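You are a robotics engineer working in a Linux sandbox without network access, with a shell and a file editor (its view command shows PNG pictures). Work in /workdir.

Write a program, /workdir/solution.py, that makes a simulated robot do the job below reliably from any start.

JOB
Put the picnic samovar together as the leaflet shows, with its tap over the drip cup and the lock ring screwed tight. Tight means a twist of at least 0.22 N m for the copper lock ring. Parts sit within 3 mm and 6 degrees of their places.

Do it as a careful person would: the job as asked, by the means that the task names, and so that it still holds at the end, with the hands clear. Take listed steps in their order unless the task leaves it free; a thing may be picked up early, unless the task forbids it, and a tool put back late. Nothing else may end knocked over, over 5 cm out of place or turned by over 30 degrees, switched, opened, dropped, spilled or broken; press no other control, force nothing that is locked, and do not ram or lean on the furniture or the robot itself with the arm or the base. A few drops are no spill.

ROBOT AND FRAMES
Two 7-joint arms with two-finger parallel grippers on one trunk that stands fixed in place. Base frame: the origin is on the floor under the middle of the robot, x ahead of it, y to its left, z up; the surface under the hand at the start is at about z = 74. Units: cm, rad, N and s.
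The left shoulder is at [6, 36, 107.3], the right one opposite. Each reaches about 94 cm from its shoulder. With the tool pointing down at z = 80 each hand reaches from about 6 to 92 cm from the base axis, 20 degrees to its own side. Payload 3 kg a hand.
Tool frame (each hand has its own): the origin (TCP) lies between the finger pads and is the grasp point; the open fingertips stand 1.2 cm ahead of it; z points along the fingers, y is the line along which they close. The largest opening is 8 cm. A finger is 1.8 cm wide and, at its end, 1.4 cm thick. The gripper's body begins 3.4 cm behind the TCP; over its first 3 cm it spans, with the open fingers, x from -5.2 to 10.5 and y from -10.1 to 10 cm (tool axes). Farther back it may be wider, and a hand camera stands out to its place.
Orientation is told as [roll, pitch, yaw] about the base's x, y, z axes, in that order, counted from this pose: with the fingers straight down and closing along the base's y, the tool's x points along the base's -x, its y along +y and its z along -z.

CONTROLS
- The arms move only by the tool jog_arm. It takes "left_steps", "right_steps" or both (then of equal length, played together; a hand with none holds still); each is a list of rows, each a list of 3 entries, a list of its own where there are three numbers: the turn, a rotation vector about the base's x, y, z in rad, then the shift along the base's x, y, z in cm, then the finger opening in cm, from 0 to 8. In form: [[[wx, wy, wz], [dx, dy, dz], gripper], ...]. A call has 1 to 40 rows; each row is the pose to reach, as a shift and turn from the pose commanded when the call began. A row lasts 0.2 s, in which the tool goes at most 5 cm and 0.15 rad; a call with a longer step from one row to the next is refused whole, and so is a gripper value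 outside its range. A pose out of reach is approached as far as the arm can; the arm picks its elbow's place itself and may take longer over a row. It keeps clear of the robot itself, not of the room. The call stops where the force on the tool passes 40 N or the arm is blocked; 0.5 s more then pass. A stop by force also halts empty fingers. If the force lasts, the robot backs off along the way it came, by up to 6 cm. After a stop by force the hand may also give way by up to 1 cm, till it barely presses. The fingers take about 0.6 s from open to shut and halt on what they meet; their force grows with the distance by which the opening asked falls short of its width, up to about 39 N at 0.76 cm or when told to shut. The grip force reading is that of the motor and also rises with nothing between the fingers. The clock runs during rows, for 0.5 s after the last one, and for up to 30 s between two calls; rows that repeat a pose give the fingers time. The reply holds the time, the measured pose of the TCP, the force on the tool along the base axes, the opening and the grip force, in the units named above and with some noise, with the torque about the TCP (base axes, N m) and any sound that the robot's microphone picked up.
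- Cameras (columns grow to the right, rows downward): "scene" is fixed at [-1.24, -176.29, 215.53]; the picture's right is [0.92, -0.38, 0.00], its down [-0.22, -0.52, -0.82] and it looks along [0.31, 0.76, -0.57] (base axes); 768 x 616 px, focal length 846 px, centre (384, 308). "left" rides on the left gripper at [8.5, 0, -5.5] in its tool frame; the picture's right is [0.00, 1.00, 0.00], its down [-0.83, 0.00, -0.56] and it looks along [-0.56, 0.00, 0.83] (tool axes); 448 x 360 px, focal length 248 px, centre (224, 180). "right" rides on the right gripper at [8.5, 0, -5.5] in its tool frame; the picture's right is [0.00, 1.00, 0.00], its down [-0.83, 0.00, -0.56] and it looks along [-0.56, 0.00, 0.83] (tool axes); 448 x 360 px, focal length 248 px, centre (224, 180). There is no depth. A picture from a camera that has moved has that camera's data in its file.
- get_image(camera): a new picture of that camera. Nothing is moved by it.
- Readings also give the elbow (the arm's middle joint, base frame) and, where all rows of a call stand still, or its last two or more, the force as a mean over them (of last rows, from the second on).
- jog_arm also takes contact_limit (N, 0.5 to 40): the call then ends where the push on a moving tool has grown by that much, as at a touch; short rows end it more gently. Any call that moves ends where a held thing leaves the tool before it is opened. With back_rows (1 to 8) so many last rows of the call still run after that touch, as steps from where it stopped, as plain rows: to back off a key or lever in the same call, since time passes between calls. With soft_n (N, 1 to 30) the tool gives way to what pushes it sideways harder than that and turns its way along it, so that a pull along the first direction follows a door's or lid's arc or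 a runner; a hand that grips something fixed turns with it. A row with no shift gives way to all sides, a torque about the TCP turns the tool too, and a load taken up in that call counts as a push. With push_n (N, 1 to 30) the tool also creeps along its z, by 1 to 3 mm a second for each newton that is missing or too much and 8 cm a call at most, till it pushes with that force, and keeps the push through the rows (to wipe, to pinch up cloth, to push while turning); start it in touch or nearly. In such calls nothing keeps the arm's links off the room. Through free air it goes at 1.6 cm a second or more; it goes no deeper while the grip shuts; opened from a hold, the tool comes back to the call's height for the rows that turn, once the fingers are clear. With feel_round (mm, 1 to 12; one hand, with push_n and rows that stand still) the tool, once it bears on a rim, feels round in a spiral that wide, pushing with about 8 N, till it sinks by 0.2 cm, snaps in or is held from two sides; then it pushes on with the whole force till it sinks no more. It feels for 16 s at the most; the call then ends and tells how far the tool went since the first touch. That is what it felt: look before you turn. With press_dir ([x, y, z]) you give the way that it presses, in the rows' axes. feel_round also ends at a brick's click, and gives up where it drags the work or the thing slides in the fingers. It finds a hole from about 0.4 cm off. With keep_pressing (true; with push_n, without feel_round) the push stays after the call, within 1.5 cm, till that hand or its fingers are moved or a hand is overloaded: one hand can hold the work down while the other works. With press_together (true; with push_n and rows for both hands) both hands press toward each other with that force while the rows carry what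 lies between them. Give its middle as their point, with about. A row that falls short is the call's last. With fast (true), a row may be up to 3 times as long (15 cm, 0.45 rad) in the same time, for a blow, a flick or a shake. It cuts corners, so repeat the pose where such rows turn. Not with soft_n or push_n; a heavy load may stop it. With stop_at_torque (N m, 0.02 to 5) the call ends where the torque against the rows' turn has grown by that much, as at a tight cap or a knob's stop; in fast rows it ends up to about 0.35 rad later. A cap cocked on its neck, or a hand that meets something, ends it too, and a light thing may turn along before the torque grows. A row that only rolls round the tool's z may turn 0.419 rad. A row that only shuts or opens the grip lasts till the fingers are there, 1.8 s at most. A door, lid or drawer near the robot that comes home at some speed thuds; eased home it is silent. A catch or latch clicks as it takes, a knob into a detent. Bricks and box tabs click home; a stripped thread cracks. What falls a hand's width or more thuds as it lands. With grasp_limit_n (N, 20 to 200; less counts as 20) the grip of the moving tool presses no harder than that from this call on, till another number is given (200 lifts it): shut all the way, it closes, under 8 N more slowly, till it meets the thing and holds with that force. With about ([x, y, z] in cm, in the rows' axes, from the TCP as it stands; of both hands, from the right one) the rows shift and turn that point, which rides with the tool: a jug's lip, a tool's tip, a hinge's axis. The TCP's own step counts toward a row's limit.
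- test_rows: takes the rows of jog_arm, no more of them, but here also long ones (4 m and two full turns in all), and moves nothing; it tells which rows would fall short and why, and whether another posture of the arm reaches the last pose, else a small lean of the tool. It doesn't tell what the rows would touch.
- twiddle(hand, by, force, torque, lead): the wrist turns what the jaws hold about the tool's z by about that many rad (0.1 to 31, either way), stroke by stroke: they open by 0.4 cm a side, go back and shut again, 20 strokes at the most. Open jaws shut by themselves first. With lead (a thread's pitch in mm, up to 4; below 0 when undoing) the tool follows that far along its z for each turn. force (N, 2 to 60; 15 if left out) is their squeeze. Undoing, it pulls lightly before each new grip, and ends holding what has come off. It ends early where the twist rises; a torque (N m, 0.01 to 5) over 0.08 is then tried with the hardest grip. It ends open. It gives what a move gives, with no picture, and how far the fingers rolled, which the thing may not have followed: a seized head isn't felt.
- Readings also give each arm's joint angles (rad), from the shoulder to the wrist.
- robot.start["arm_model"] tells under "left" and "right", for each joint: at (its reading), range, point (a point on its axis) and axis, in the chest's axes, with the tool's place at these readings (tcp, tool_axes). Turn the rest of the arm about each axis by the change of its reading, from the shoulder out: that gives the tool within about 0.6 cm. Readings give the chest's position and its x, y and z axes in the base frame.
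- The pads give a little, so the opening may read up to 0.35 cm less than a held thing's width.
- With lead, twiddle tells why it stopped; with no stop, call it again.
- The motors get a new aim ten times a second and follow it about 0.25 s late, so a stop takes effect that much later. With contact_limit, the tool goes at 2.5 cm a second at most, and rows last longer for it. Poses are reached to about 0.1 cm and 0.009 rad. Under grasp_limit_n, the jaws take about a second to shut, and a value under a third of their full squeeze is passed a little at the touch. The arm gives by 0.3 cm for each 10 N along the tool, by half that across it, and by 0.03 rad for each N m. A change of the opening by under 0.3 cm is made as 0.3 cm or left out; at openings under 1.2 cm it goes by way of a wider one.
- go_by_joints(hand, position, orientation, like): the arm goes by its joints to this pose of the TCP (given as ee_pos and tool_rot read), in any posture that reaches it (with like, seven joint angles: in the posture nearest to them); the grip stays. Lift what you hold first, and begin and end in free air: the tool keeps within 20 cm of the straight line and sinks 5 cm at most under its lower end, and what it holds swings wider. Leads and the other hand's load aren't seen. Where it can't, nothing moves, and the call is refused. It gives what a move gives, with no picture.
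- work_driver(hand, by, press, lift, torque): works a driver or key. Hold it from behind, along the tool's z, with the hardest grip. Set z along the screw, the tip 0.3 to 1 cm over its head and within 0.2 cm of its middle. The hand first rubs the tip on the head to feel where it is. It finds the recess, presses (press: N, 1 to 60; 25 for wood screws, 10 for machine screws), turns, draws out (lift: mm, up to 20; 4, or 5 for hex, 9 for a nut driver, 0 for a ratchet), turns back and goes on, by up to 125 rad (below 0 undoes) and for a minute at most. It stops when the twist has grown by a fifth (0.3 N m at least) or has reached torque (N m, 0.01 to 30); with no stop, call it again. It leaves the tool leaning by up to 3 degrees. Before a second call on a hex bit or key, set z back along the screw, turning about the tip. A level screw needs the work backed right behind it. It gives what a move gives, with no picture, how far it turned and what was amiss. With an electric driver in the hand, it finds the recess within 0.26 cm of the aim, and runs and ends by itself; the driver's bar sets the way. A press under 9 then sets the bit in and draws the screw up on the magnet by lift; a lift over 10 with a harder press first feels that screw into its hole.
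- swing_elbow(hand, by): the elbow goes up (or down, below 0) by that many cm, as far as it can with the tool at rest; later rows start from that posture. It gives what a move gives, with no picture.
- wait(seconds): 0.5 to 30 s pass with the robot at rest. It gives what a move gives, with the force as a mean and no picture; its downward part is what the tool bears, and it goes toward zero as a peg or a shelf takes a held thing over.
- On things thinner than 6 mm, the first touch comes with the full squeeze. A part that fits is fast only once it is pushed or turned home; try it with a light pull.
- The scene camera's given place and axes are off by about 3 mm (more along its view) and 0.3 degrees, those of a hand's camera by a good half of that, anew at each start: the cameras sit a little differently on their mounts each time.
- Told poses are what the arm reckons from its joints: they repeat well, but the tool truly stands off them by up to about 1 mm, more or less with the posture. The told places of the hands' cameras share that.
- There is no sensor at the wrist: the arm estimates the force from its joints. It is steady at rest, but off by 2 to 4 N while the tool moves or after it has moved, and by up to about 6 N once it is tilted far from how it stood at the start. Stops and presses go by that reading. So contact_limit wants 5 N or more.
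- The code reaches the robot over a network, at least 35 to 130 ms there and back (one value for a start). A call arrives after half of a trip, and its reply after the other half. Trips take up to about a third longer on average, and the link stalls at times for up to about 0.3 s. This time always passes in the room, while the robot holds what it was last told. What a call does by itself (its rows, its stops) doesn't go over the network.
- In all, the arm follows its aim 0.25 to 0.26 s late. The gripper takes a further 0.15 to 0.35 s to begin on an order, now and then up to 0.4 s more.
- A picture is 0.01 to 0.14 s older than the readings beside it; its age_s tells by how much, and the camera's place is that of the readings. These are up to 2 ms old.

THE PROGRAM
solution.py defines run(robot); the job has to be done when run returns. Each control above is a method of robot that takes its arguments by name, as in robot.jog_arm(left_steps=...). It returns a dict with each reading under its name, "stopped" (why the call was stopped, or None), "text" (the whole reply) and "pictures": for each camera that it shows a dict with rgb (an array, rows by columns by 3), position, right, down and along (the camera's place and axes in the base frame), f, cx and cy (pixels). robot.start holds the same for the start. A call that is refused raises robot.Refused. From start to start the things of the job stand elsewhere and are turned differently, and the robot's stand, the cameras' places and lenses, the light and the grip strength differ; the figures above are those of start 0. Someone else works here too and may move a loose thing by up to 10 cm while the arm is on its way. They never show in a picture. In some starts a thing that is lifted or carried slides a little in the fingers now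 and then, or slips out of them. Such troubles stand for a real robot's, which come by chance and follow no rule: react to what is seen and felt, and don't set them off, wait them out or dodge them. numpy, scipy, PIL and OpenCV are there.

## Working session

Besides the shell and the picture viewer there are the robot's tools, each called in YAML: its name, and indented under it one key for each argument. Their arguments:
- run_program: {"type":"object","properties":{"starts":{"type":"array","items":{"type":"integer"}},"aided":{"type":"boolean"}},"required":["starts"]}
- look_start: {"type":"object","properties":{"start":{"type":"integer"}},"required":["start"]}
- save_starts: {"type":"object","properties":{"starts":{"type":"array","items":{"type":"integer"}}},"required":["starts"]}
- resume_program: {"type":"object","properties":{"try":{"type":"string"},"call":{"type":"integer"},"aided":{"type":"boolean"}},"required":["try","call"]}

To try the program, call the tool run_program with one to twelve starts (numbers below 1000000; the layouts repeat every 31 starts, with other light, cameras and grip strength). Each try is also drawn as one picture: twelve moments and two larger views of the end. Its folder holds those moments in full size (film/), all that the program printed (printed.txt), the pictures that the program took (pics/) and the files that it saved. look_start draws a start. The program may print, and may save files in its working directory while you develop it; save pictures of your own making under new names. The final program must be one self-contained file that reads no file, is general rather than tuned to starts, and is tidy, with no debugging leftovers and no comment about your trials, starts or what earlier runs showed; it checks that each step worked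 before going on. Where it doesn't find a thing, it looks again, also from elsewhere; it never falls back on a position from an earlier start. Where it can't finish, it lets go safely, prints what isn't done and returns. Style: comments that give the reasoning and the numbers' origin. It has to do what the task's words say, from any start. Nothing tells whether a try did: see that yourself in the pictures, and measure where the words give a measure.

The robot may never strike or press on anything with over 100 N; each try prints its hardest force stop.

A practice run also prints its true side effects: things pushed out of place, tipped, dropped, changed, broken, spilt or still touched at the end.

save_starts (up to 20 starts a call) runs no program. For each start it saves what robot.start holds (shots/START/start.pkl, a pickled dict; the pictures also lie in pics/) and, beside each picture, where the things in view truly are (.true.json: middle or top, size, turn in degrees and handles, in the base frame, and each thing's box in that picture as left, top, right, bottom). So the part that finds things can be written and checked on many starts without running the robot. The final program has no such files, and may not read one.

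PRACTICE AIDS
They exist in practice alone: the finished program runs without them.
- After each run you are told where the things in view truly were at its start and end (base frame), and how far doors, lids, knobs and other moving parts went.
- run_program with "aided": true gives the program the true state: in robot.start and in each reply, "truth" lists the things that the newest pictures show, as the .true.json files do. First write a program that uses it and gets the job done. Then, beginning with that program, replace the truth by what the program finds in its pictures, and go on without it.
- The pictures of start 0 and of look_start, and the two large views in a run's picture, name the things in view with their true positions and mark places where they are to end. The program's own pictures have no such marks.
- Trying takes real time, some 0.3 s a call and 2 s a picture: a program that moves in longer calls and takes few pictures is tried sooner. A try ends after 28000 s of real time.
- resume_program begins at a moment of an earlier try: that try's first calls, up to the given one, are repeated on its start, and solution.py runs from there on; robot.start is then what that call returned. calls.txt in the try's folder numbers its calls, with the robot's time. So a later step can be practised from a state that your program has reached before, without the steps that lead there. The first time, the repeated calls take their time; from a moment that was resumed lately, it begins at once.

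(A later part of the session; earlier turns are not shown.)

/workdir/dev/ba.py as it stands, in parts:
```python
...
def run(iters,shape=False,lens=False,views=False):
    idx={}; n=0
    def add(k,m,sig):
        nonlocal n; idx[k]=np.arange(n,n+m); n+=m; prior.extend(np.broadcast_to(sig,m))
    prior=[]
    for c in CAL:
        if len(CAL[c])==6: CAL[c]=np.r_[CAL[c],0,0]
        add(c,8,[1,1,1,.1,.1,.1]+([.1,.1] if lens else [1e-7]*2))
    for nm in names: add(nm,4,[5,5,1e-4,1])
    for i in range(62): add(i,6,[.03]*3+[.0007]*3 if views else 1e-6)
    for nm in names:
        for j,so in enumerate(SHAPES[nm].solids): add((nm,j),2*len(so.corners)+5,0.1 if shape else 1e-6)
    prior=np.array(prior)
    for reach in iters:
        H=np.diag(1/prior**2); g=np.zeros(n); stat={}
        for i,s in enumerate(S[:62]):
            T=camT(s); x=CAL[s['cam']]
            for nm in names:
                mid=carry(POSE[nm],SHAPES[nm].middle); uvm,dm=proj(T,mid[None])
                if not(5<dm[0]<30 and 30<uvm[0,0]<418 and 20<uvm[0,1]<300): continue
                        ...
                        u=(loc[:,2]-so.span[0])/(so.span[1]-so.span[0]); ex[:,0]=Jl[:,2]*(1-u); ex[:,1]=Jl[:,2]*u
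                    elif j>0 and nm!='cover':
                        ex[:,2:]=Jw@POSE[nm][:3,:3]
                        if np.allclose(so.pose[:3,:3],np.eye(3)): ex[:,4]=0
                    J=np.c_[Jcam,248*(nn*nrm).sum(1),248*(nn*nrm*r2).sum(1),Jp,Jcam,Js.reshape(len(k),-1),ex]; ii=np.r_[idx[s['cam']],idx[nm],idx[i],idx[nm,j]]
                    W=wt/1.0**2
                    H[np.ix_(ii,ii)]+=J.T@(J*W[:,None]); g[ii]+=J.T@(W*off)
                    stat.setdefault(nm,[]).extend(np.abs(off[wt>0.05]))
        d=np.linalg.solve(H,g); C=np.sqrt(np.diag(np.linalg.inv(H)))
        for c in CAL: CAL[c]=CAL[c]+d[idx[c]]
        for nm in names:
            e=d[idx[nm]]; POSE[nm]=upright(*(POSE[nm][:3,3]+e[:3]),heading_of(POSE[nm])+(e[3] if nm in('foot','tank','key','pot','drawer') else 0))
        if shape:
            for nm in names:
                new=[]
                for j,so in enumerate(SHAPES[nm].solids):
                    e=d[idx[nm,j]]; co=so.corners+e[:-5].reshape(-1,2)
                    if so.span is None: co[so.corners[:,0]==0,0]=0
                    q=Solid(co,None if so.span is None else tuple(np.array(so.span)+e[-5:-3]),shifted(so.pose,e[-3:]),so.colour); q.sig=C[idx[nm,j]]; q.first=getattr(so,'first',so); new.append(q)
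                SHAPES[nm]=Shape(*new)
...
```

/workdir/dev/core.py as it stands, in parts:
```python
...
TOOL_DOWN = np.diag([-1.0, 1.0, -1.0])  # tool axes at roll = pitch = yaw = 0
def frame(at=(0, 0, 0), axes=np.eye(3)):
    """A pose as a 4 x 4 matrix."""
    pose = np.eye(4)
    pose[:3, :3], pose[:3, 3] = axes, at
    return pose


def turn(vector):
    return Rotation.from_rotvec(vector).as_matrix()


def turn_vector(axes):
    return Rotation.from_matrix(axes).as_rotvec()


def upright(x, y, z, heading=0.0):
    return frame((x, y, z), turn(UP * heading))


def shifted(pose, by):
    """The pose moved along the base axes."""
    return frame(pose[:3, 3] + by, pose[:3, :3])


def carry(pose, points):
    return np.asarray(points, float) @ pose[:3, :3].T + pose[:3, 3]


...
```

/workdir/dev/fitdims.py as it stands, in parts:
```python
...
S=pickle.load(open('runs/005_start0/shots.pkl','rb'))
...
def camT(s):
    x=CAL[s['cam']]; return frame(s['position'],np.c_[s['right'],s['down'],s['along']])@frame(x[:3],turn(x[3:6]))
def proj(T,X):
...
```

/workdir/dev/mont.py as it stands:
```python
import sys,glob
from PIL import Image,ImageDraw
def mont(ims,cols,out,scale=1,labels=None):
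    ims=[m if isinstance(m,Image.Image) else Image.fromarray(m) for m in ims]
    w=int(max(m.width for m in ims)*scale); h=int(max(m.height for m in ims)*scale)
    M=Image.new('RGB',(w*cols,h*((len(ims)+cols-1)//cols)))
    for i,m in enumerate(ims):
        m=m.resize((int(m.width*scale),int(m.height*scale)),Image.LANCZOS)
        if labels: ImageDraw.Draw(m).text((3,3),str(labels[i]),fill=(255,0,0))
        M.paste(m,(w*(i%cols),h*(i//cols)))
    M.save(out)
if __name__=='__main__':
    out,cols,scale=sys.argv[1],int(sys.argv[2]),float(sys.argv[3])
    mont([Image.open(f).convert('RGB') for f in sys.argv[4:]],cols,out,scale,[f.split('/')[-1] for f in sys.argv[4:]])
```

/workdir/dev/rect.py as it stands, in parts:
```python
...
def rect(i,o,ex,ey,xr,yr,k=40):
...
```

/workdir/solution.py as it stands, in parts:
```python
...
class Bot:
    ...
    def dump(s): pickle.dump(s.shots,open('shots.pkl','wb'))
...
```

View /workdir/dev/a.png

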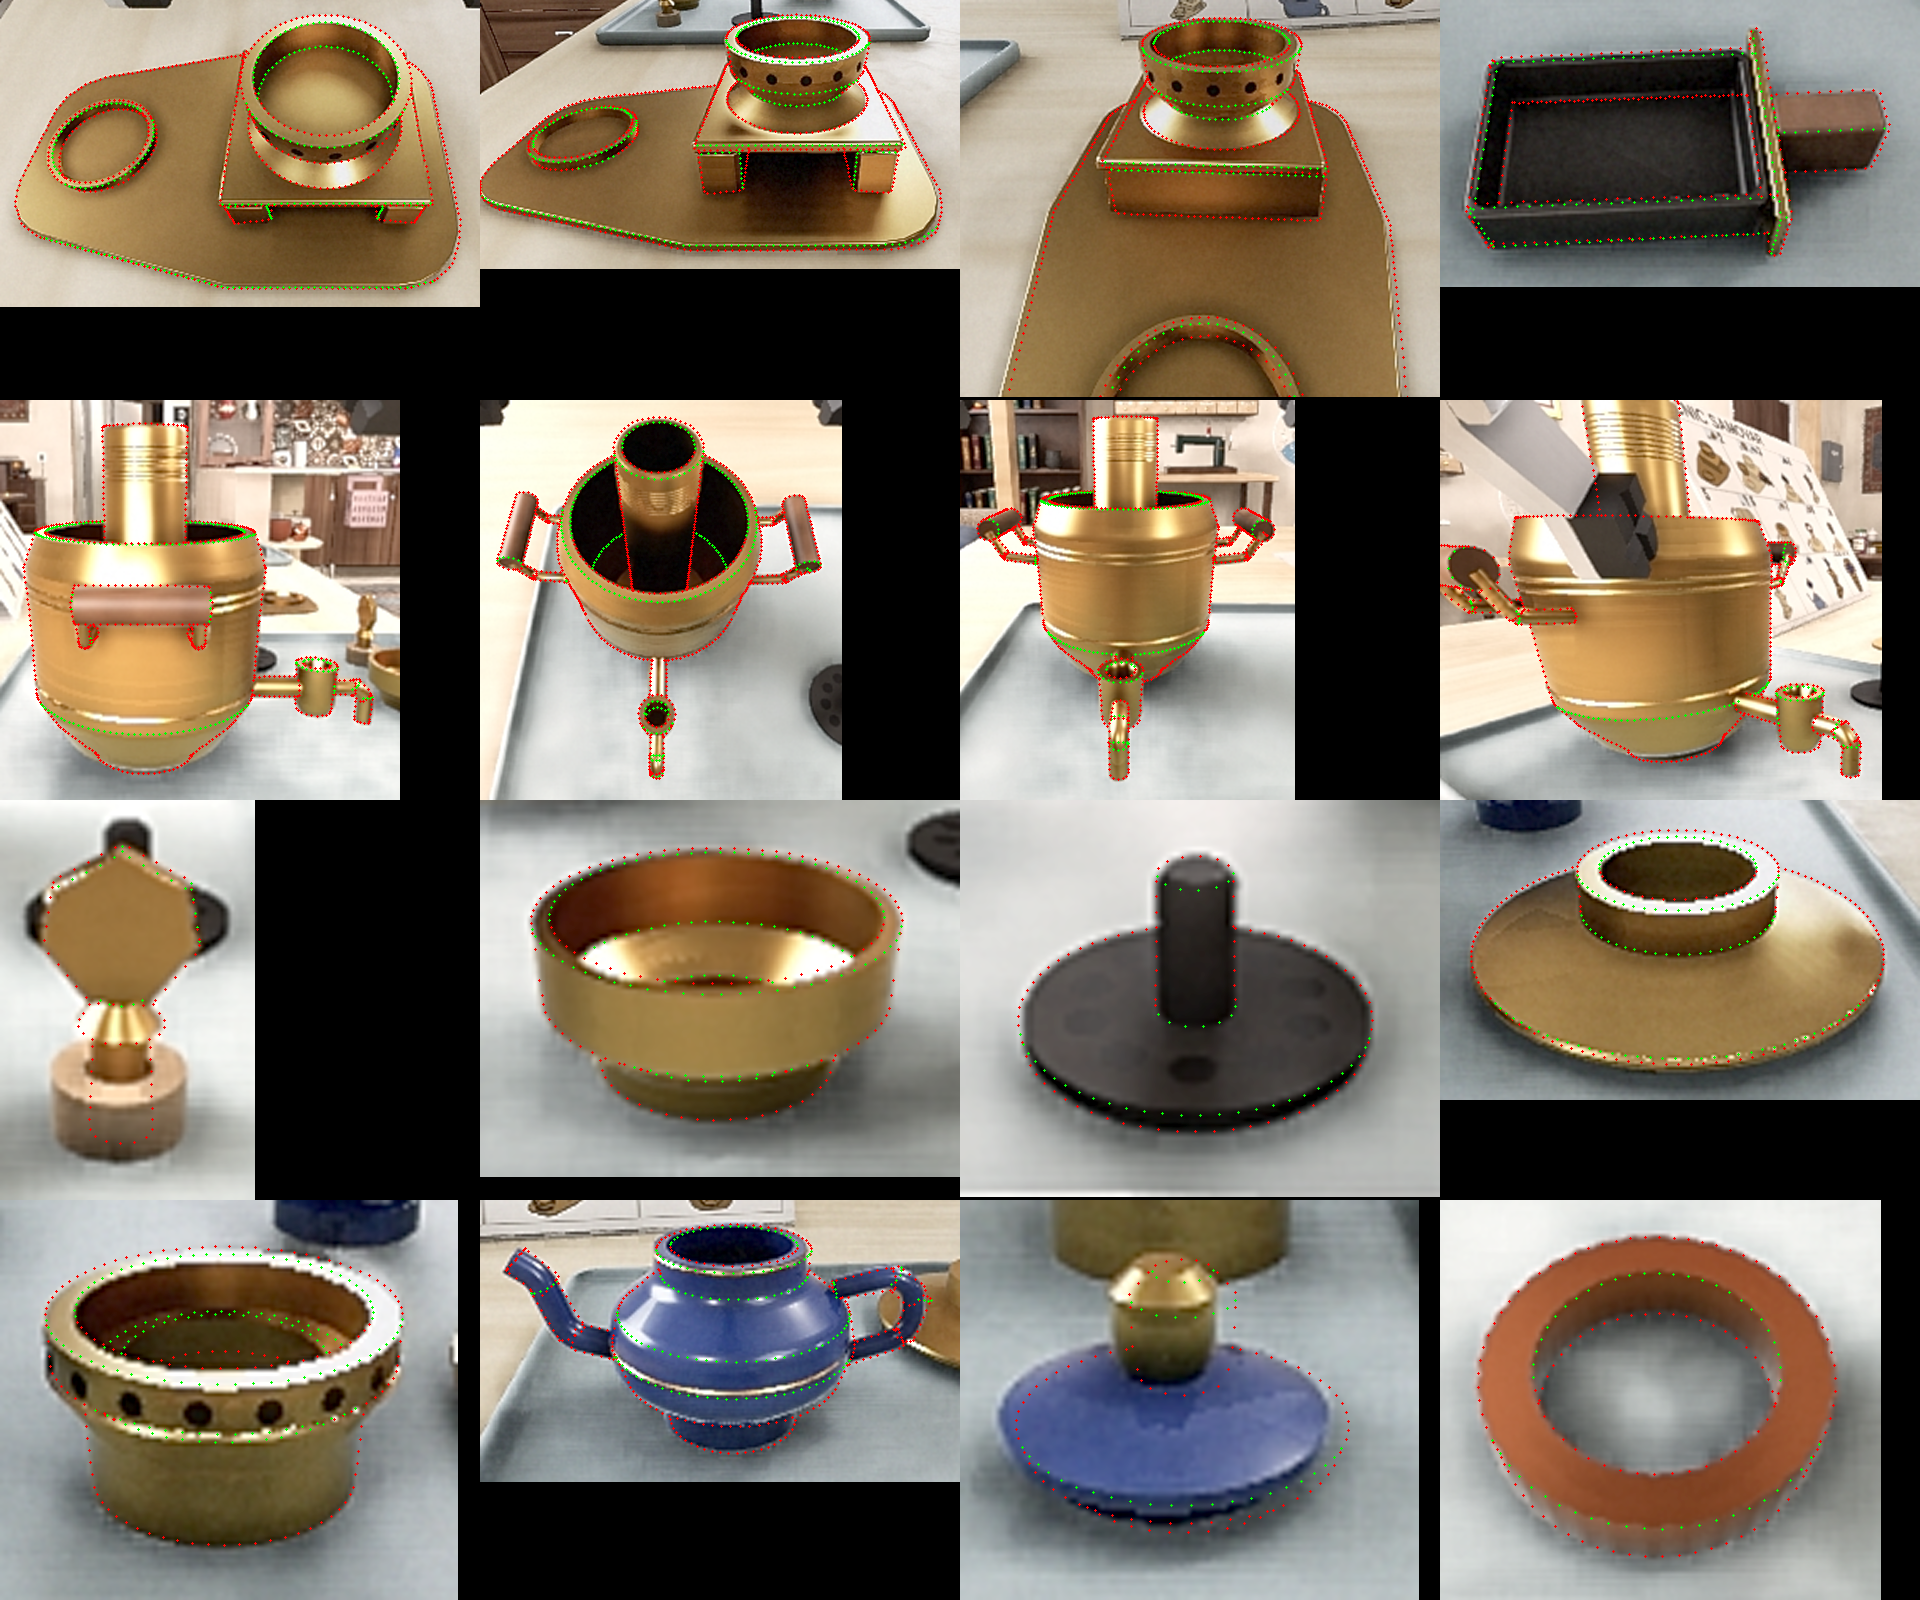

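```bash
cd /workdir; python3 - <<'E'
s=open('dev/ba.py').read()
s=s.replace("[.03]*3+[.0007]*3 if views else 1e-6","[.15]*3+[.002]*3 if views else 1e-6")
s=s.replace("        d=np.linalg.solve(H,g)","""        for i in range(62):
            if views: g[idx[i]]-=S[i].get('dv',np.zeros(6))/prior[idx[i]]**2
        d=np.linalg.solve(H,g)""")
s=s.replace("        for c in CAL: CAL[c]=CAL[c]+d[idx[c]]\n","""        for c in CAL: CAL[c]=CAL[c]+d[idx[c]]
        for i in range(62): S[i]['dv']=S[i].get('dv',0)+d[idx[i]]
""")
open('dev/ba.py','w').write(s)
s=open('dev/fitdims.py').read()
s=s.replace("x=CAL[s['cam']]; return","x=CAL[s['cam']][:6]+s.get('dv',0); return")
open('dev/fitdims.py','w').write(s)
E
time python3 dev/ba.py "
run([6,5,4,4,3,3,2.5],views=True); run([3,3,2.5,2,2,2],shape=True,views=True);report(); pickle.dump((CAL,POSE),open('dev/fit.pkl','wb'))
for i,s in enumerate(S[:62]): print(i,s['tag'][:12],s['age_s'],np.c_[s['right'],s['down'],s['along']]@(s['dv'][:3]+np.cross(s['dv'][3:],[0,0,16])))
" | tail -n +14 | grep -v rod
```

```text
grate [73.55  19.837 74.6  ] -1.0
lid [ 82.411 -40.329  74.6  ] 3.0
key [64.518 20.001 74.6  ] -0.4
cup [64.13 27.02 74.6 ] -1.0
crown [ 72.531 -42.931  74.6  ] 3.0
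cover [ 64.035 -42.942  74.6  ] 3.0
pot [ 76.178 -28.641  74.6  ] 3.39
ring [63.986 35.554 74.6  ] -1.0
3 {'foot': 0.63, 'drawer': 0.56, 'crown': 0.42, 'cover': 0.43, 'pot': 0.69, 'lid': 0.53, 'cup': 0.51, 'ring': 0.36, 'tank': 0.66, 'grate': 0.32, 'key': 0.37}
3 {'foot': 0.48, 'drawer': 0.4, 'crown': 0.27, 'cover': 0.24, 'pot': 0.57, 'lid': 0.36, 'cup': 0.22, 'ring': 0.24, 'tank': 0.51, 'grate': 0.17, 'key': 0.27}
2.5 {'foot': 0.38, 'drawer': 0.38, 'crown': 0.21, 'cover': 0.2, 'pot': 0.44, 'lid': 0.3, 'cup': 0.19, 'ring': 0.23, 'tank': 0.4, 'grate': 0.2, 'key': 0.23}
2 {'foot': 0.33, 'grate': 0.2, 'drawer': 0.34, 'crown': 0.19, 'cover': 0.19, 'pot': 0.37, 'lid': 0.27, 'cup': 0.17, 'ring': 0.22, 'tank': 0.33, 'key': 0.22}
2 {'foot': 0.32, 'grate': 0.18, 'drawer': 0.3, 'crown': 0.19, 'cover': 0.18, 'pot': 0.35, 'lid': 0.24, 'cup': 0.17, 'ring': 0.21, 'tank': 0.3, 'key': 0.22}
2 {'foot': 0.31, 'grate': 0.16, 'drawer': 0.3, 'crown': 0.19, 'cover': 0.18, 'pot': 0.34, 'lid': 0.22, 'cup': 0.17, 'ring': 0.21, 'tank': 0.29, 'key': 0.21}
view shifts rms [0.002 0.003 0.003 0.    0.    0.   ]
left [0.0077, 0.0472, 0.1787, 0.0003, 0.0014, 0.0012, 0.0, 0.0]
right [-0.1128, 0.0034, 0.3091, -0.0008, 0.0018, -0.0039, -0.0, 0.0]
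foot [76.267 -0.132 74.   ] -2.38
drawer [ 63.413 -32.853  74.6  ] 3.22
tank [80.79  32.222 74.6  ] -1.15
grate [73.531 19.857 74.6  ] -1.0
lid [ 82.4   -40.312  74.6  ] 3.0
key [64.525 20.041 74.6  ] -0.76
cup [64.161 27.049 74.6  ] -1.0
crown [ 72.534 -42.923  74.6  ] 3.0
cover [ 64.025 -42.957  74.6  ] 3.0
pot [ 76.161 -28.689  74.6  ] 3.64
ring [64.032 35.557 74.6  ] -1.0
foot 0 (6.19,3.90)? (5.88,4.84)? (5.30,5.60)? (4.53,6.16)? (3.60,6.43)? (-3.80,6.40)? (-12.37,4.43)? (-13.34,3.98)? (-14.06,3.15)? (-14.36,2.06)? (-14.36,-1.99)? (-14.11,-3.11)? (-13.23,-4.08)? (-12.39,-4.52)? (-3.97,-6.52)? (3.50,-6.52)? (4.54,-6.21)? (5.38,-5.81)? (5.85,-4.85)? (6.14,-3.87)? [0.019 0.277] [0. 0. 0.]
foot 1 (2.28,0.18) (2.43,0.26)? (2.49,0.74) (2.27,0.71)  [-10.862  -0.004   0.   ]
foot 2 (-3.87,-3.99) (-2.38,-3.71)? (-2.45,3.80)? (-3.87,3.96) [0.366 2.305] [0. 0. 0.]
foot 3 (2.52,-3.73)? (4.23,-3.77) (4.00,3.80)? (2.44,3.80)? [0.116 2.261] [0. 0. 0.]
foot 4 (-4.00,-3.88) (4.25,-3.86)? (4.23,4.04)? (-3.98,4.10) [2.497 2.728] [0. 0. 0.]
foot 5 (0.00,2.70)? (3.39,2.97) (2.34,3.62)? (3.08,4.60) (3.20,5.99) (2.74,5.99) (2.78,4.53) (0.00,4.60)?  [ 0.113 -0.005  0.   ]
drawer 0 (-2.07,-0.12)? (-1.96,-0.04)? (-1.95,6.49)? (-2.09,6.57) [-0.087  1.732] [0. 0. 0.]
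drawer 1 (1.98,-0.00)? (2.16,-0.01)? (2.14,6.47)? (1.91,6.66)? [0.047 1.76 ] [0. 0. 0.]
drawer 2 (-2.11,6.47)? (2.18,6.40)? (2.04,6.58)? (-2.00,6.60)? [0.113 1.69 ] [0. 0. 0.]
drawer 3 (-2.08,-0.18) (2.04,-0.15)? (2.06,6.53)? (-2.11,6.53) [-0.067 -0.063] [0. 0. 0.]
drawer 4 (-2.68,-0.25) (2.65,-0.22) (2.62,0.11) (-2.69,0.05) [-0.021  1.948] [0. 0. 0.]
drawer 5 (-0.57,-2.76) (0.57,-2.78) (0.54,-0.23) (-0.59,-0.24)? [0.136 1.922] [0. 0. 0.]
tank 0 (0.00,-0.00)? (2.58,0.07)? (2.76,0.46)? (4.73,2.56)? (5.31,3.56)? (5.43,7.05)? (5.61,9.63)? (5.05,11.21) (4.61,11.20) (4.74,3.88)? (1.89,2.97)? (1.90,15.82) (1.55,15.82) (1.55,3.00)? (0.00,3.00)?  [0. 0. 0.]
tank 1 (0.00,2.20)? (0.84,2.22) (0.98,4.60) (0.65,4.62) (0.74,2.54)? (0.00,2.60)?  [-8.516  0.     0.   ]
grate 0 (0.00,0.00)? (2.60,0.13) (2.63,0.47) (0.60,0.50) (0.54,2.70) (0.43,2.75)? (0.00,2.80)?  [0. 0. 0.]
lid 0 (1.93,0.04)? (4.50,0.21)? (4.60,0.40)? (5.19,0.60) (5.21,0.77) (2.48,1.48) (2.50,2.59) (1.96,2.60)  [0. 0. 0.]
key 0 (0.00,0.00)? (0.58,0.00)? (0.46,2.00)? (0.74,2.07) (0.41,2.61) (0.00,2.60)?  [0. 0. 0.]
key 1 (0.51,2.58)? (1.28,3.58) (1.11,4.57) (-0.01,5.18) (-1.11,4.57) (-1.27,3.58) (-0.51,2.55)? [-0.236  0.246] [0. 0. 0.]
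cup 0 (0.00,0.00)? (1.92,-0.02) (2.03,0.74) (2.77,1.26) (2.85,2.59) (2.58,2.61) (2.51,1.31) (1.79,0.59) (0.00,0.45)?  [0. 0. 0.]
crown 0 (2.10,0.02)? (2.35,0.00) (2.27,1.74) (2.88,2.21) (2.90,3.10) (2.43,3.10) (2.18,1.97) (1.73,2.20) (1.85,1.37) (1.95,1.60)?  [0. 0. 0.]
cover 0 (0.00,-0.00)? (1.66,0.05)? (1.70,0.60)? (2.18,0.60) (2.25,0.89) (0.45,1.50)? (0.00,1.50)?  [0. 0. 0.]
cover 1 (0.00,1.50)? (0.55,1.50) (0.67,1.75)? (0.69,2.68) (0.40,3.00) (0.00,3.00)?  [0. 0. 0.]
pot 0 (0.00,0.00)? (2.08,0.00) (2.13,1.02)? (3.37,1.93) (3.69,3.01) (3.47,3.99) (2.22,5.10) (2.20,5.86) (1.82,5.87) (1.79,1.99)? (0.00,2.00)?  [0. 0. 0.]
ring 0 (1.98,0.07) (2.67,-0.01) (2.78,1.18) (1.93,1.19)  [0. 0. 0.]
0 foot 0.113 [-0.031  0.047  0.052]
1 foot 0.112 [ 0.025  0.009 -0.014]
2 foot 0.11 [-0.004 -0.142 -0.008]
3 foot 0.113 [0.007 0.143 0.055]
4 foot 0.124 [ 0.04   0.009 -0.005]
5 foot 0.122 [ 0.096 -0.056  0.101]
6 foot 0.12 [ 0.007  0.043 -0.052]
7 foot 0.124 [-0.044 -0.037 -0.119]
8 ash drawer 0.114 [ 0.05  -0.014 -0.001]
9 ash drawer 0.112 [-0.037 -0.15  -0.01 ]
10 ash drawer 0.119 [-0.146 -0.049  0.045]
11 ash drawer 0.139 [-0.01  -0.004 -0.033]
12 ash drawer 0.133 [-0.017 -0.039 -0.017]
13 blue china c 0.13 [0.012 0.062 0.01 ]
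14 blue china c 0.138 [-0.055 -0.255 -0.067]
15 blue china c 0.134 [ 0.026 -0.002 -0.001]
16 blue china c 0.141 [ 0.067 -0.004  0.141]
17 blue china c 0.125 [ 0.043 -0.054 -0.007]
18 samovar crow 0.132 [-0.004  0.078 -0.08 ]
19 samovar crow 0.123 [-0.029 -0.063 -0.043]
20 samovar crow 0.109 [-0.006  0.068 -0.009]
21 samovar crow 0.116 [0.052 0.023 0.07 ]
22 samovar crow 0.11 [0.08  0.043 0.012]
23 samovar ring 0.13 [0.029 0.147 0.022]
24 samovar ring 0.135 [-0.07  -0.021 -0.04 ]
25 samovar ring 0.141 [-0.025  0.073  0.02 ]
26 samovar ring 0.116 [-0.002  0.076  0.069]
27 samovar ring 0.109 [ 0.079  0.166 -0.004]
28 blue china p 0.116 [-0.024  0.069 -0.078]
29 blue china p 0.137 [-0.072 -0.111 -0.048]
30 blue china p 0.134 [-0.085  0.033 -0.04 ]
31 blue china p 0.138 [0.004 0.007 0.068]
32 blue china p 0.132 [-0.018  0.041 -0.063]
33 copper lock  0.136 [-0.021 -0.008 -0.022]
34 copper lock  0.134 [-0.021  0.042  0.045]
35 copper lock  0.142 [ 0.014  0.005 -0.013]
36 copper lock  0.129 [0.026 0.007 0.01 ]
37 copper lock  0.126 [-0.004  0.022 -0.046]
38 brass drip c 0.123 [-0.019  0.002 -0.028]
39 brass drip c 0.131 [-0.011 -0.022  0.034]
40 brass drip c 0.139 [ 0.008 -0.003 -0.023]
41 brass drip c 0.136 [-0.033  0.035 -0.022]
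42 brass drip c 0.143 [-0.011  0.005 -0.04 ]
43 tap key 0.14 [0.037 0.027 0.002]
44 tap key 0.128 [-0.015 -0.057  0.011]
45 tap key 0.135 [-0.038 -0.054 -0.023]
46 tap key 0.133 [-0.034  0.005  0.011]
47 tap key 0.129 [ 0.003  0.003 -0.014]
48 iron grate 0.114 [-0.013 -0.026  0.024]
49 iron grate 0.122 [-0.004 -0.039  0.02 ]
50 iron grate 0.131 [-0.023  0.038 -0.02 ]
51 iron grate 0.139 [-0.033  0.013 -0.007]
52 samovar tank 0.115 [-0.022 -0.023 -0.013]
53 samovar tank 0.137 [0.029 0.009 0.008]
54 samovar tank 0.122 [-0.014 -0.035 -0.008]
55 samovar tank 0.122 [ 0.001 -0.002  0.03 ]
56 samovar tank 0.126 [-0.001  0.007  0.037]
57 samovar tank 0.113 [0.012 0.023 0.008]
58 samovar tank 0.134 [-0.001  0.    -0.01 ]
59 samovar tank 0.129 [0.037 0.01  0.037]
60 tap 0.137 [-0.032 -0.003 -0.031]
61 tap 0.141 [ 0.025 -0.012 -0.005]
real	0m23.882s
user	0m32.921s
sys	0m0.339s
```

```bash
cd /workdir; cat > dev/t.py <<'E'
import sys; sys.path.append('dev')
from rect import *
z=np.array([0,0,1.]); o=np.array([58,-10,100.]); X=np.array([1.,0,0])
mont([rect(62,o,-X,z,(-14,14),(-3,24),33),rect(64,o,-X,z,(-14,14),(-3,24),33),rect(65,o,-X,z,(-4,4),(-2.5,5.2),115),rect(63,o+[0,4.5,0],-X,z,(-14,14),(-3,24),33)],2,'dev/a.png')
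E
python3 dev/t.py
```

```text
(no output)
```

View /workdir/dev/a.png

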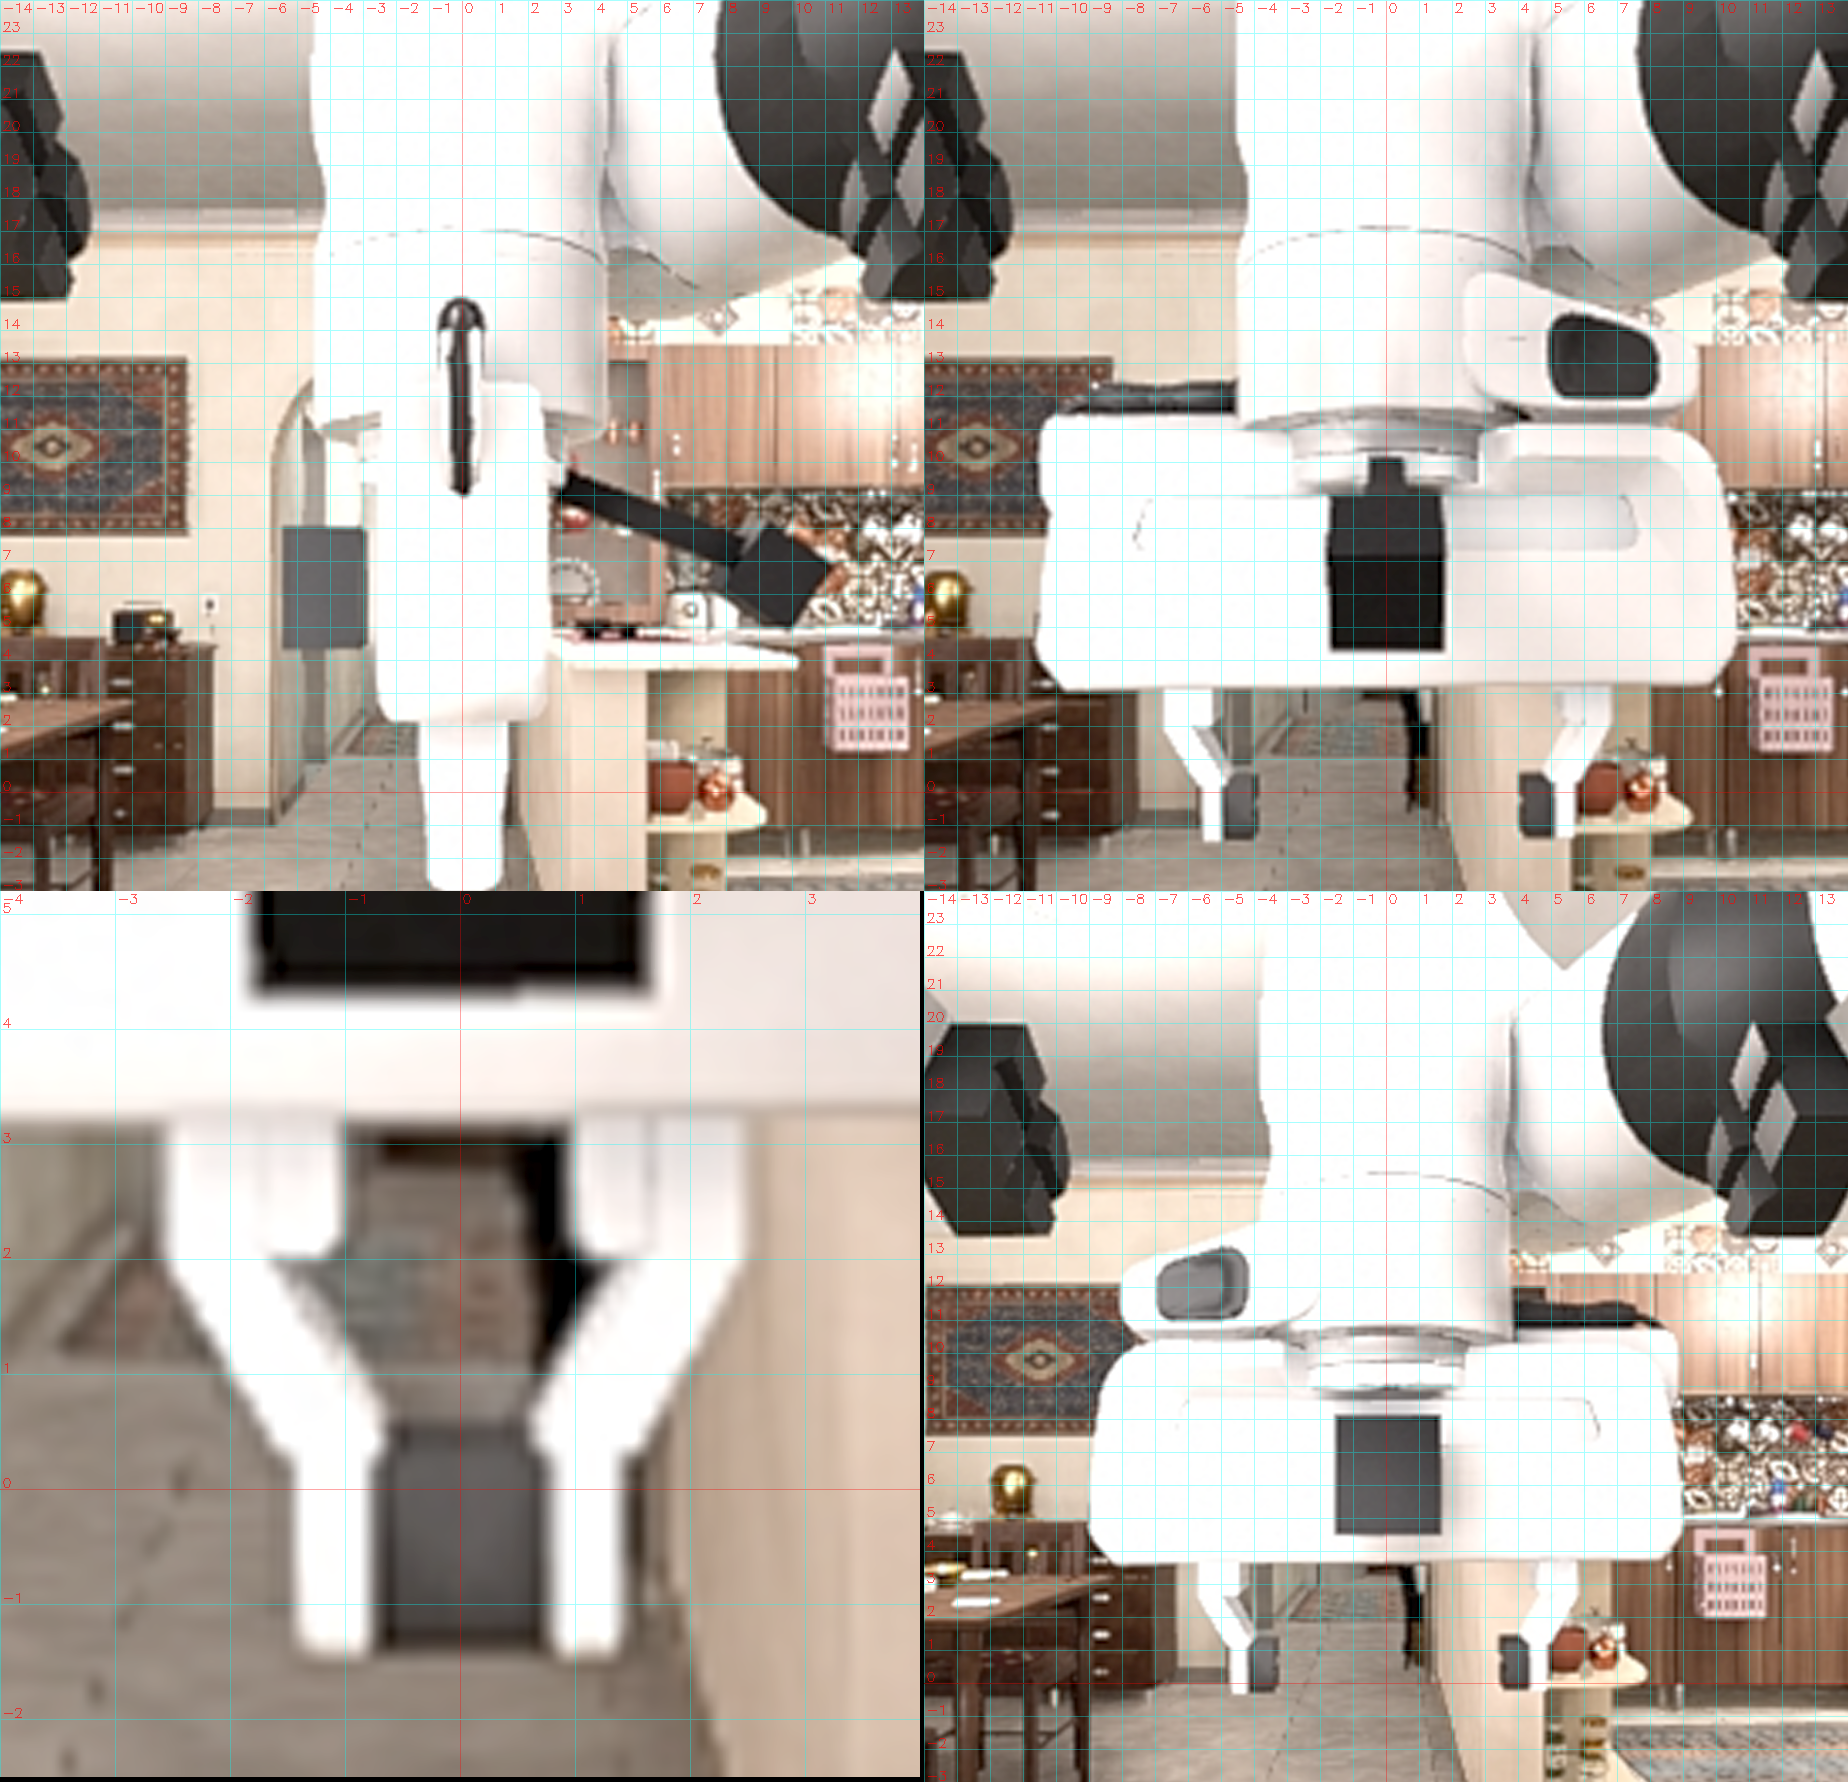

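```bash
cd /workdir; cat > dev/exp_lib.py <<'E'
import pickle
np.set_printoptions(suppress=True,precision=2,linewidth=200)
def tool(at,yaw=0,pitch=0,roll=0): return frame(at,Rotation.from_euler('xyz',[roll,pitch,yaw]).as_matrix()@TOOL_DOWN)
SHOTS=[]
class Arm:
    def __init__(s,robot,side):
        s.r,s.side=robot,side; s.take(robot.start); s.g=8.0 if s.width>7.8 else 0
    def take(s,r):
        s.last=r; h=s.side; a=r[h+'_tool_rot']; s.pose=tool(r[h+'_ee_pos'],a[2],a[1],a[0]); s.force=np.array(r[h+'_contact_force']); s.width=r[h+'_width']; return r
    def log(s,tag,r):
        h=s.side
        print(f"{tag:10s}",h[0],r['time'],r[h+'_ee_pos'],r[h+'_tool_rot'],'F',r[h+'_contact_force'],'T',r[h+'_torque'],'w',r[h+'_width'],r[h+'_gripper_force'],r['stopped'] or '',[l for l in r['text'].split('\n') if not l.startswith(('left','right','chest','time'))] or '')
    def go(s,*poses,g=None,v=4.0,w=0.13,hold=0,tag='',**kw):
        s.g=s.g if g is None else g; path=[]; a=s.pose
        for b in poses:
            d=b[:3,3]-a[:3,3]; rv=turn_vector(b[:3,:3]@a[:3,:3].T); n=max(1,int(np.ceil(max(np.linalg.norm(d)/v,np.linalg.norm(rv)/w))))
            path+=[frame(a[:3,3]+d*k/n,turn(rv*k/n)@a[:3,:3]) for k in range(1,n+1)]; a=b
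        path+=[a]*hold
        for k in range(0,len(path),40):
            rows=[[turn_vector(p[:3,:3]@s.pose[:3,:3].T).tolist(),(p[:3,3]-s.pose[:3,3]).tolist(),s.g] for p in path[k:k+40]]
            r=s.take(s.r.jog_arm(**{s.side+'_steps':rows},**kw))
            if r['stopped']: break
        s.log(tag,r); return r
    def grip(s,g,**kw): return s.go(s.pose,g=g,hold=2,tag='grip',**kw)
    def by(s,d,**kw): return s.go(shifted(s.pose,d),**kw)
    def over(s,p,z,**kw):
        a=s.pose.copy(); a[2,3]=max(z,a[2,3]); b=p.copy(); b[2,3]=max(z,p[2,3]); return s.go(a,b,p,**kw)
    def shot(s,tag='',cam=None,names=()):
        cam=cam or s.side; r=s.r.get_image(camera=cam); SHOTS.append(dict(r['pictures'][cam],tag=tag,cam=cam,truth=r.get('truth'),tool=s.pose.copy(),width=s.width)); pickle.dump(SHOTS,open('shots.pkl','wb'))
        for o in r.get('truth') or []:
            if any(n in o['name'] for n in names): print('   TRUE',o['name'],o['centre'],o['yaw'],o['tilt'],o['foot_top_z'])
E
cat dev/core.py dev/exp_lib.py > solution.py; cat >> solution.py <<'E'
def run(robot):
    L,R=Arm(robot,'left'),Arm(robot,'right')
    psi=np.radians(-2.6); foot=upright(76.22,-0.2,74,psi)
    L.go(tool([55,30,100]))
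    R.over(tool([76.22,-0.2,83],0,-0.1),95); R.go(tool([76.22,-0.2,79.8],0,-0.1),v=1.5,hold=1,tag='at foot'); R.grip(0); R.shot('foot held')
    R.by([-3.5,-5,0],v=1,tag='drag',contact_limit=20); R.shot('dragged',names=['foot']); R.grip(8); R.by([0,0,8]); R.shot('foot',names=['foot'])
    foot=shifted(foot,[-3.5,-5,0])
    def put(A,name,at,yaw,h,wopen,dst,yaw2,safe,pitch=0,names=(),hover=1.5,over=0.6):
        A.over(tool([at[0],at[1],74.6+h+4],yaw,pitch),safe,g=wopen,tag='hover'); A.shot(name+' hover')
        A.go(tool([at[0],at[1],74.6+h],yaw,pitch),v=1.5,hold=1,tag='at '+name); A.grip(0); A.shot(name+' held')
        A.by([0,0,3],v=1,hold=3,tag='lift'); A.shot(name+' lifted',names=names)
        p=tool(dst+[0,0,h+hover],yaw2,pitch); A.over(p,safe,v=3,hold=1,tag='over'); A.go(p,hold=2,tag='fix'); A.shot(name+' over',names=names)
        A.go(shifted(p,[0,0,-hover-over]),v=0.25,contact_limit=6,tag='down'); print('   bottom at',A.pose[2,3]-h-74); A.shot(name+' down',names=names)
        A.grip(wopen); A.by([0,0,5],v=2); A.shot(name+' placed',names=names+['foot'])
    put(R,'drawer',[0,0],0,0,0,None,0,0) if False else None
    # drawer
    dr=upright(63.40,-32.88,74.6,np.radians(3.1)); G=tool([0,-1.75,1.45],np.pi/2,-0.12)
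    R.over(shifted(dr@G,[0,0,5]),90,g=4); R.shot('drawer hover'); R.go(dr@G,v=1.5,hold=1,tag='at drawer'); R.grip(0); R.by([0,0,3],v=1,hold=3,tag='lift'); R.shot('drawer lifted',names=['drawer'])
    p=foot@frame((0.1,-3.85-7.3,0.42))@G; R.over(p,81,v=3,hold=1); R.go(p,hold=2,tag='fix'); R.shot('drawer before',names=['drawer'])
    R.go(foot@frame((0.1,-3.85-1.2,0.42))@G,v=0.4,contact_limit=6,tag='insert'); R.shot('drawer in',names=['drawer','foot'])
    R.grip(3); R.go(foot@frame((0.1,-3.85-4,0.42))@G,v=1); R.grip(0)
    R.go(foot@frame((0.1,-3.85-1.9+0.3,0.42))@G,v=0.25,contact_limit=6,tag='push'); R.shot('pushed',names=['drawer','foot']); R.go(foot@frame((0.1,-3.85-4,3))@G,v=1); R.shot('drawer',names=['drawer','foot'])
    R.over(tool([50,-35,100]),95,g=8)
    ax=carry(foot,[0.1,0,0])
    put(L,'cup',[64.18,27.03],0,2.3,7.6,carry(foot,[-10.87,0,0.3]),0,88,names=['cup'])
    put(L,'grate',[73.55,19.85],0.9,2.3,4,ax+[0,0,4.55],0,95,names=['grate'],hover=2.5)
    put(L,'tank',[80.79,32.21],0,14.3,6.5,ax+[0,0,5.0],psi+np.radians(1.1),100,names=['tank'],hover=3)
    L.over(tool([60,20,105]),105); L.shot('all',names=['tank','foot','cup','grate','drawer'])
E
```

```text
(no output)
```

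run_program:
  starts: [0]
  aided: true

```text
start 0: the program ran to its end; ended at 99 s after 76 calls; force stops 0; side effects: none; picture: runs/006_start0/film.png
truly, at the start (base frame, cm): samovar foot middle [72.1, 0.0, 77.0], turned -93.0 degrees; ash drawer middle [63.3, -31.0, 75.6], turned -87.0 degrees; samovar tank middle [77.9, 32.2, 82.5], turned -91.0 degrees; iron grate middle [73.6, 19.8, 76.0], turned -91.0 degrees; samovar ring lid middle [82.3, -40.5, 75.9], turned -87.0 degrees; tap key middle [64.6, 20.0, 77.2], turned -91.0 degrees; brass drip cup middle [64.2, 27.0, 75.9], turned -91.0 degrees; samovar crown middle [72.4, -43.0, 76.1], turned -87.0 degrees; blue china cover middle [63.9, -43.0, 76.1], turned -87.0 degrees; blue china pot middle [76.1, -28.6, 77.5], turned -87.0 degrees; copper lock ring middle [64.1, 35.5, 75.2], turned -91.0 degrees; samovar tank tray middle [74.7, 28.3, 74.9], turned -91.0 degrees; china teapot tray middle [73.5, -35.0, 74.7], turned -87.0 degrees
truly, at the end (base frame, cm): samovar foot middle [71.1, -1.6, 77.0], turned -95.0 degrees; ash drawer middle [72.8, -11.9, 75.2], turned -106.0 degrees; samovar tank middle [64.3, -11.1, 80.1], turned -55.0 degrees; iron grate middle [77.5, -14.7, 75.4], turned -130.0 degrees; samovar ring lid middle [82.3, -40.5, 75.9], turned -87.0 degrees; tap key middle [64.6, 20.0, 77.2], turned -90.0 degrees; brass drip cup middle [58.7, -7.1, 76.7], turned 163.0 degrees; samovar crown middle [72.4, -43.0, 76.1], turned -87.0 degrees; blue china cover middle [63.9, -43.0, 76.1], turned -87.0 degrees; blue china pot middle [76.1, -28.6, 77.5], turned -87.0 degrees; copper lock ring middle [64.1, 35.5, 75.2], turned -91.0 degrees; china teapot tray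 middle [73.5, -35.0, 74.7], turned -87.0 degrees; samovar tank tray middle [74.7, 28.3, 74.9], turned -91.0 degrees
6] -114.0 3 [76.0, 79.2]
hover      l 79.3 [80.8, 32.2, 93.02] [-0.004, -0.004, -0.002] F [1.0, -2.0, -0.3] T [0.11, 0.16, 0.21] w 6.52 0.2  
at tank    l 80.8 [80.76, 32.23, 88.86] [0.0, 0.005, -0.002] F [0.3, -1.2, 0.4] T [0.01, 0.17, 0.16] w 6.52 0.0  
grip       l 82.3 [80.76, 32.23, 88.86] [0.0, 0.005, -0.002] F [0.2, -1.1, 0.4] T [0.0, 0.16, 0.17] w 3.78 39.0  
lift       l 84.1 [80.79, 32.22, 91.83] [0.0, 0.005, -0.002] F [0.4, -1.3, -5.0] T [0.0, 0.05, -0.16] w 3.81 38.6  
   TRUE samovar tank [77.9, 32.2, 85.5] -91.0 0 [77.6, 93.4]
   TRUE samovar tank tray [74.7, 28.3, 74.9] -91.0 0 [74.0, 75.8]
over       l 88.5 [72.8, -5.23, 96.25] [0.0, -0.005, -0.021] F [-0.4, -1.4, -6.0] T [-0.01, -0.07, -0.09] w 3.81 38.5  
fix        l 89.7 [72.85, -5.13, 96.37] [0.003, 0.003, -0.03] F [-0.6, -1.8, -5.6] T [0.03, -0.05, -0.06] w 3.81 38.7  
   TRUE samovar tank [70.0, -5.0, 90.0] -93.0 0 [82.0, 97.9]
   TRUE samovar tank tray [74.7, 28.3, 74.9] -91.0 0 [74.0, 75.8]
down       l 92.6 [72.81, -5.21, 94.25] [0.003, 0.003, -0.03] F [-0.4, -1.4, -4.1] T [0.08, 0.17, 0.03] w 3.81 38.9 stopped in row 12 (left hand): the force on the tool changed by as much as was asked; the commanded pose now lies on the row's line, as far along as the tool got ["stopped in row 12 (left hand): the force on the tool changed by as much as was asked; the commanded pose now lies on the row's line, as far along as the tool got"]
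   bottom at 5.950000000000003
   TRUE samovar tank [69.9, -5.1, 87.9] -93.0 0 [79.9, 95.8]
   TRUE samovar tank tray [74.7, 28.3, 74.9] -91.0 0 [74.0, 75.8]
grip       l 94.2 [72.79, -5.23, 94.24] [0.003, 0.003, -0.03] F [-0.4, -2.6, 0.2] T [0.12, 0.18, 0.02] w 6.5 0.7  
           l 95.4 [72.74, -5.17, 99.12] [0.003, 0.002, -0.023] F [0.2, -0.5, 0.1] T [0.03, 0.16, 0.06] w 6.5 0.0  
   TRUE samovar foot [71.1, -1.6, 77.0] -95.0 0 [74.0, 80.0]
   TRUE samovar tank [64.3, -11.0, 80.6] -55.0 67 [66.9, 94.4]
   TRUE samovar tank tray [74.7, 28.3, 74.9] -91.0 0 [74.0, 75.8]
           l 98.5 [60.03, 19.98, 105.09] [-0.002, -0.005, -0.005] F [-1.4, -1.6, 0.4] T [0.14, -0.18, -0.08] w 6.5 0.2  
   TRUE samovar foot [71.1, -1.6, 77.0] -95.0 0 [74.0, 80.0]
   TRUE ash drawer [72.8, -11.9, 75.2] -106.0 3 [73.9, 76.5]
   TRUE samovar tank [64.3, -11.1, 80.1] -55.0 68 [66.6, 93.7]
   TRUE iron grate [77.5, -14.7, 75.4] -130.0 0 [74.0, 76.8]
   TRUE brass drip cup [58.7, -7.1, 76.7] 163.0 142 [73.5, 79.9]
   TRUE samovar tank tray [74.7, 28.3, 74.9] -91.0 0 [74.0, 75.8]
```

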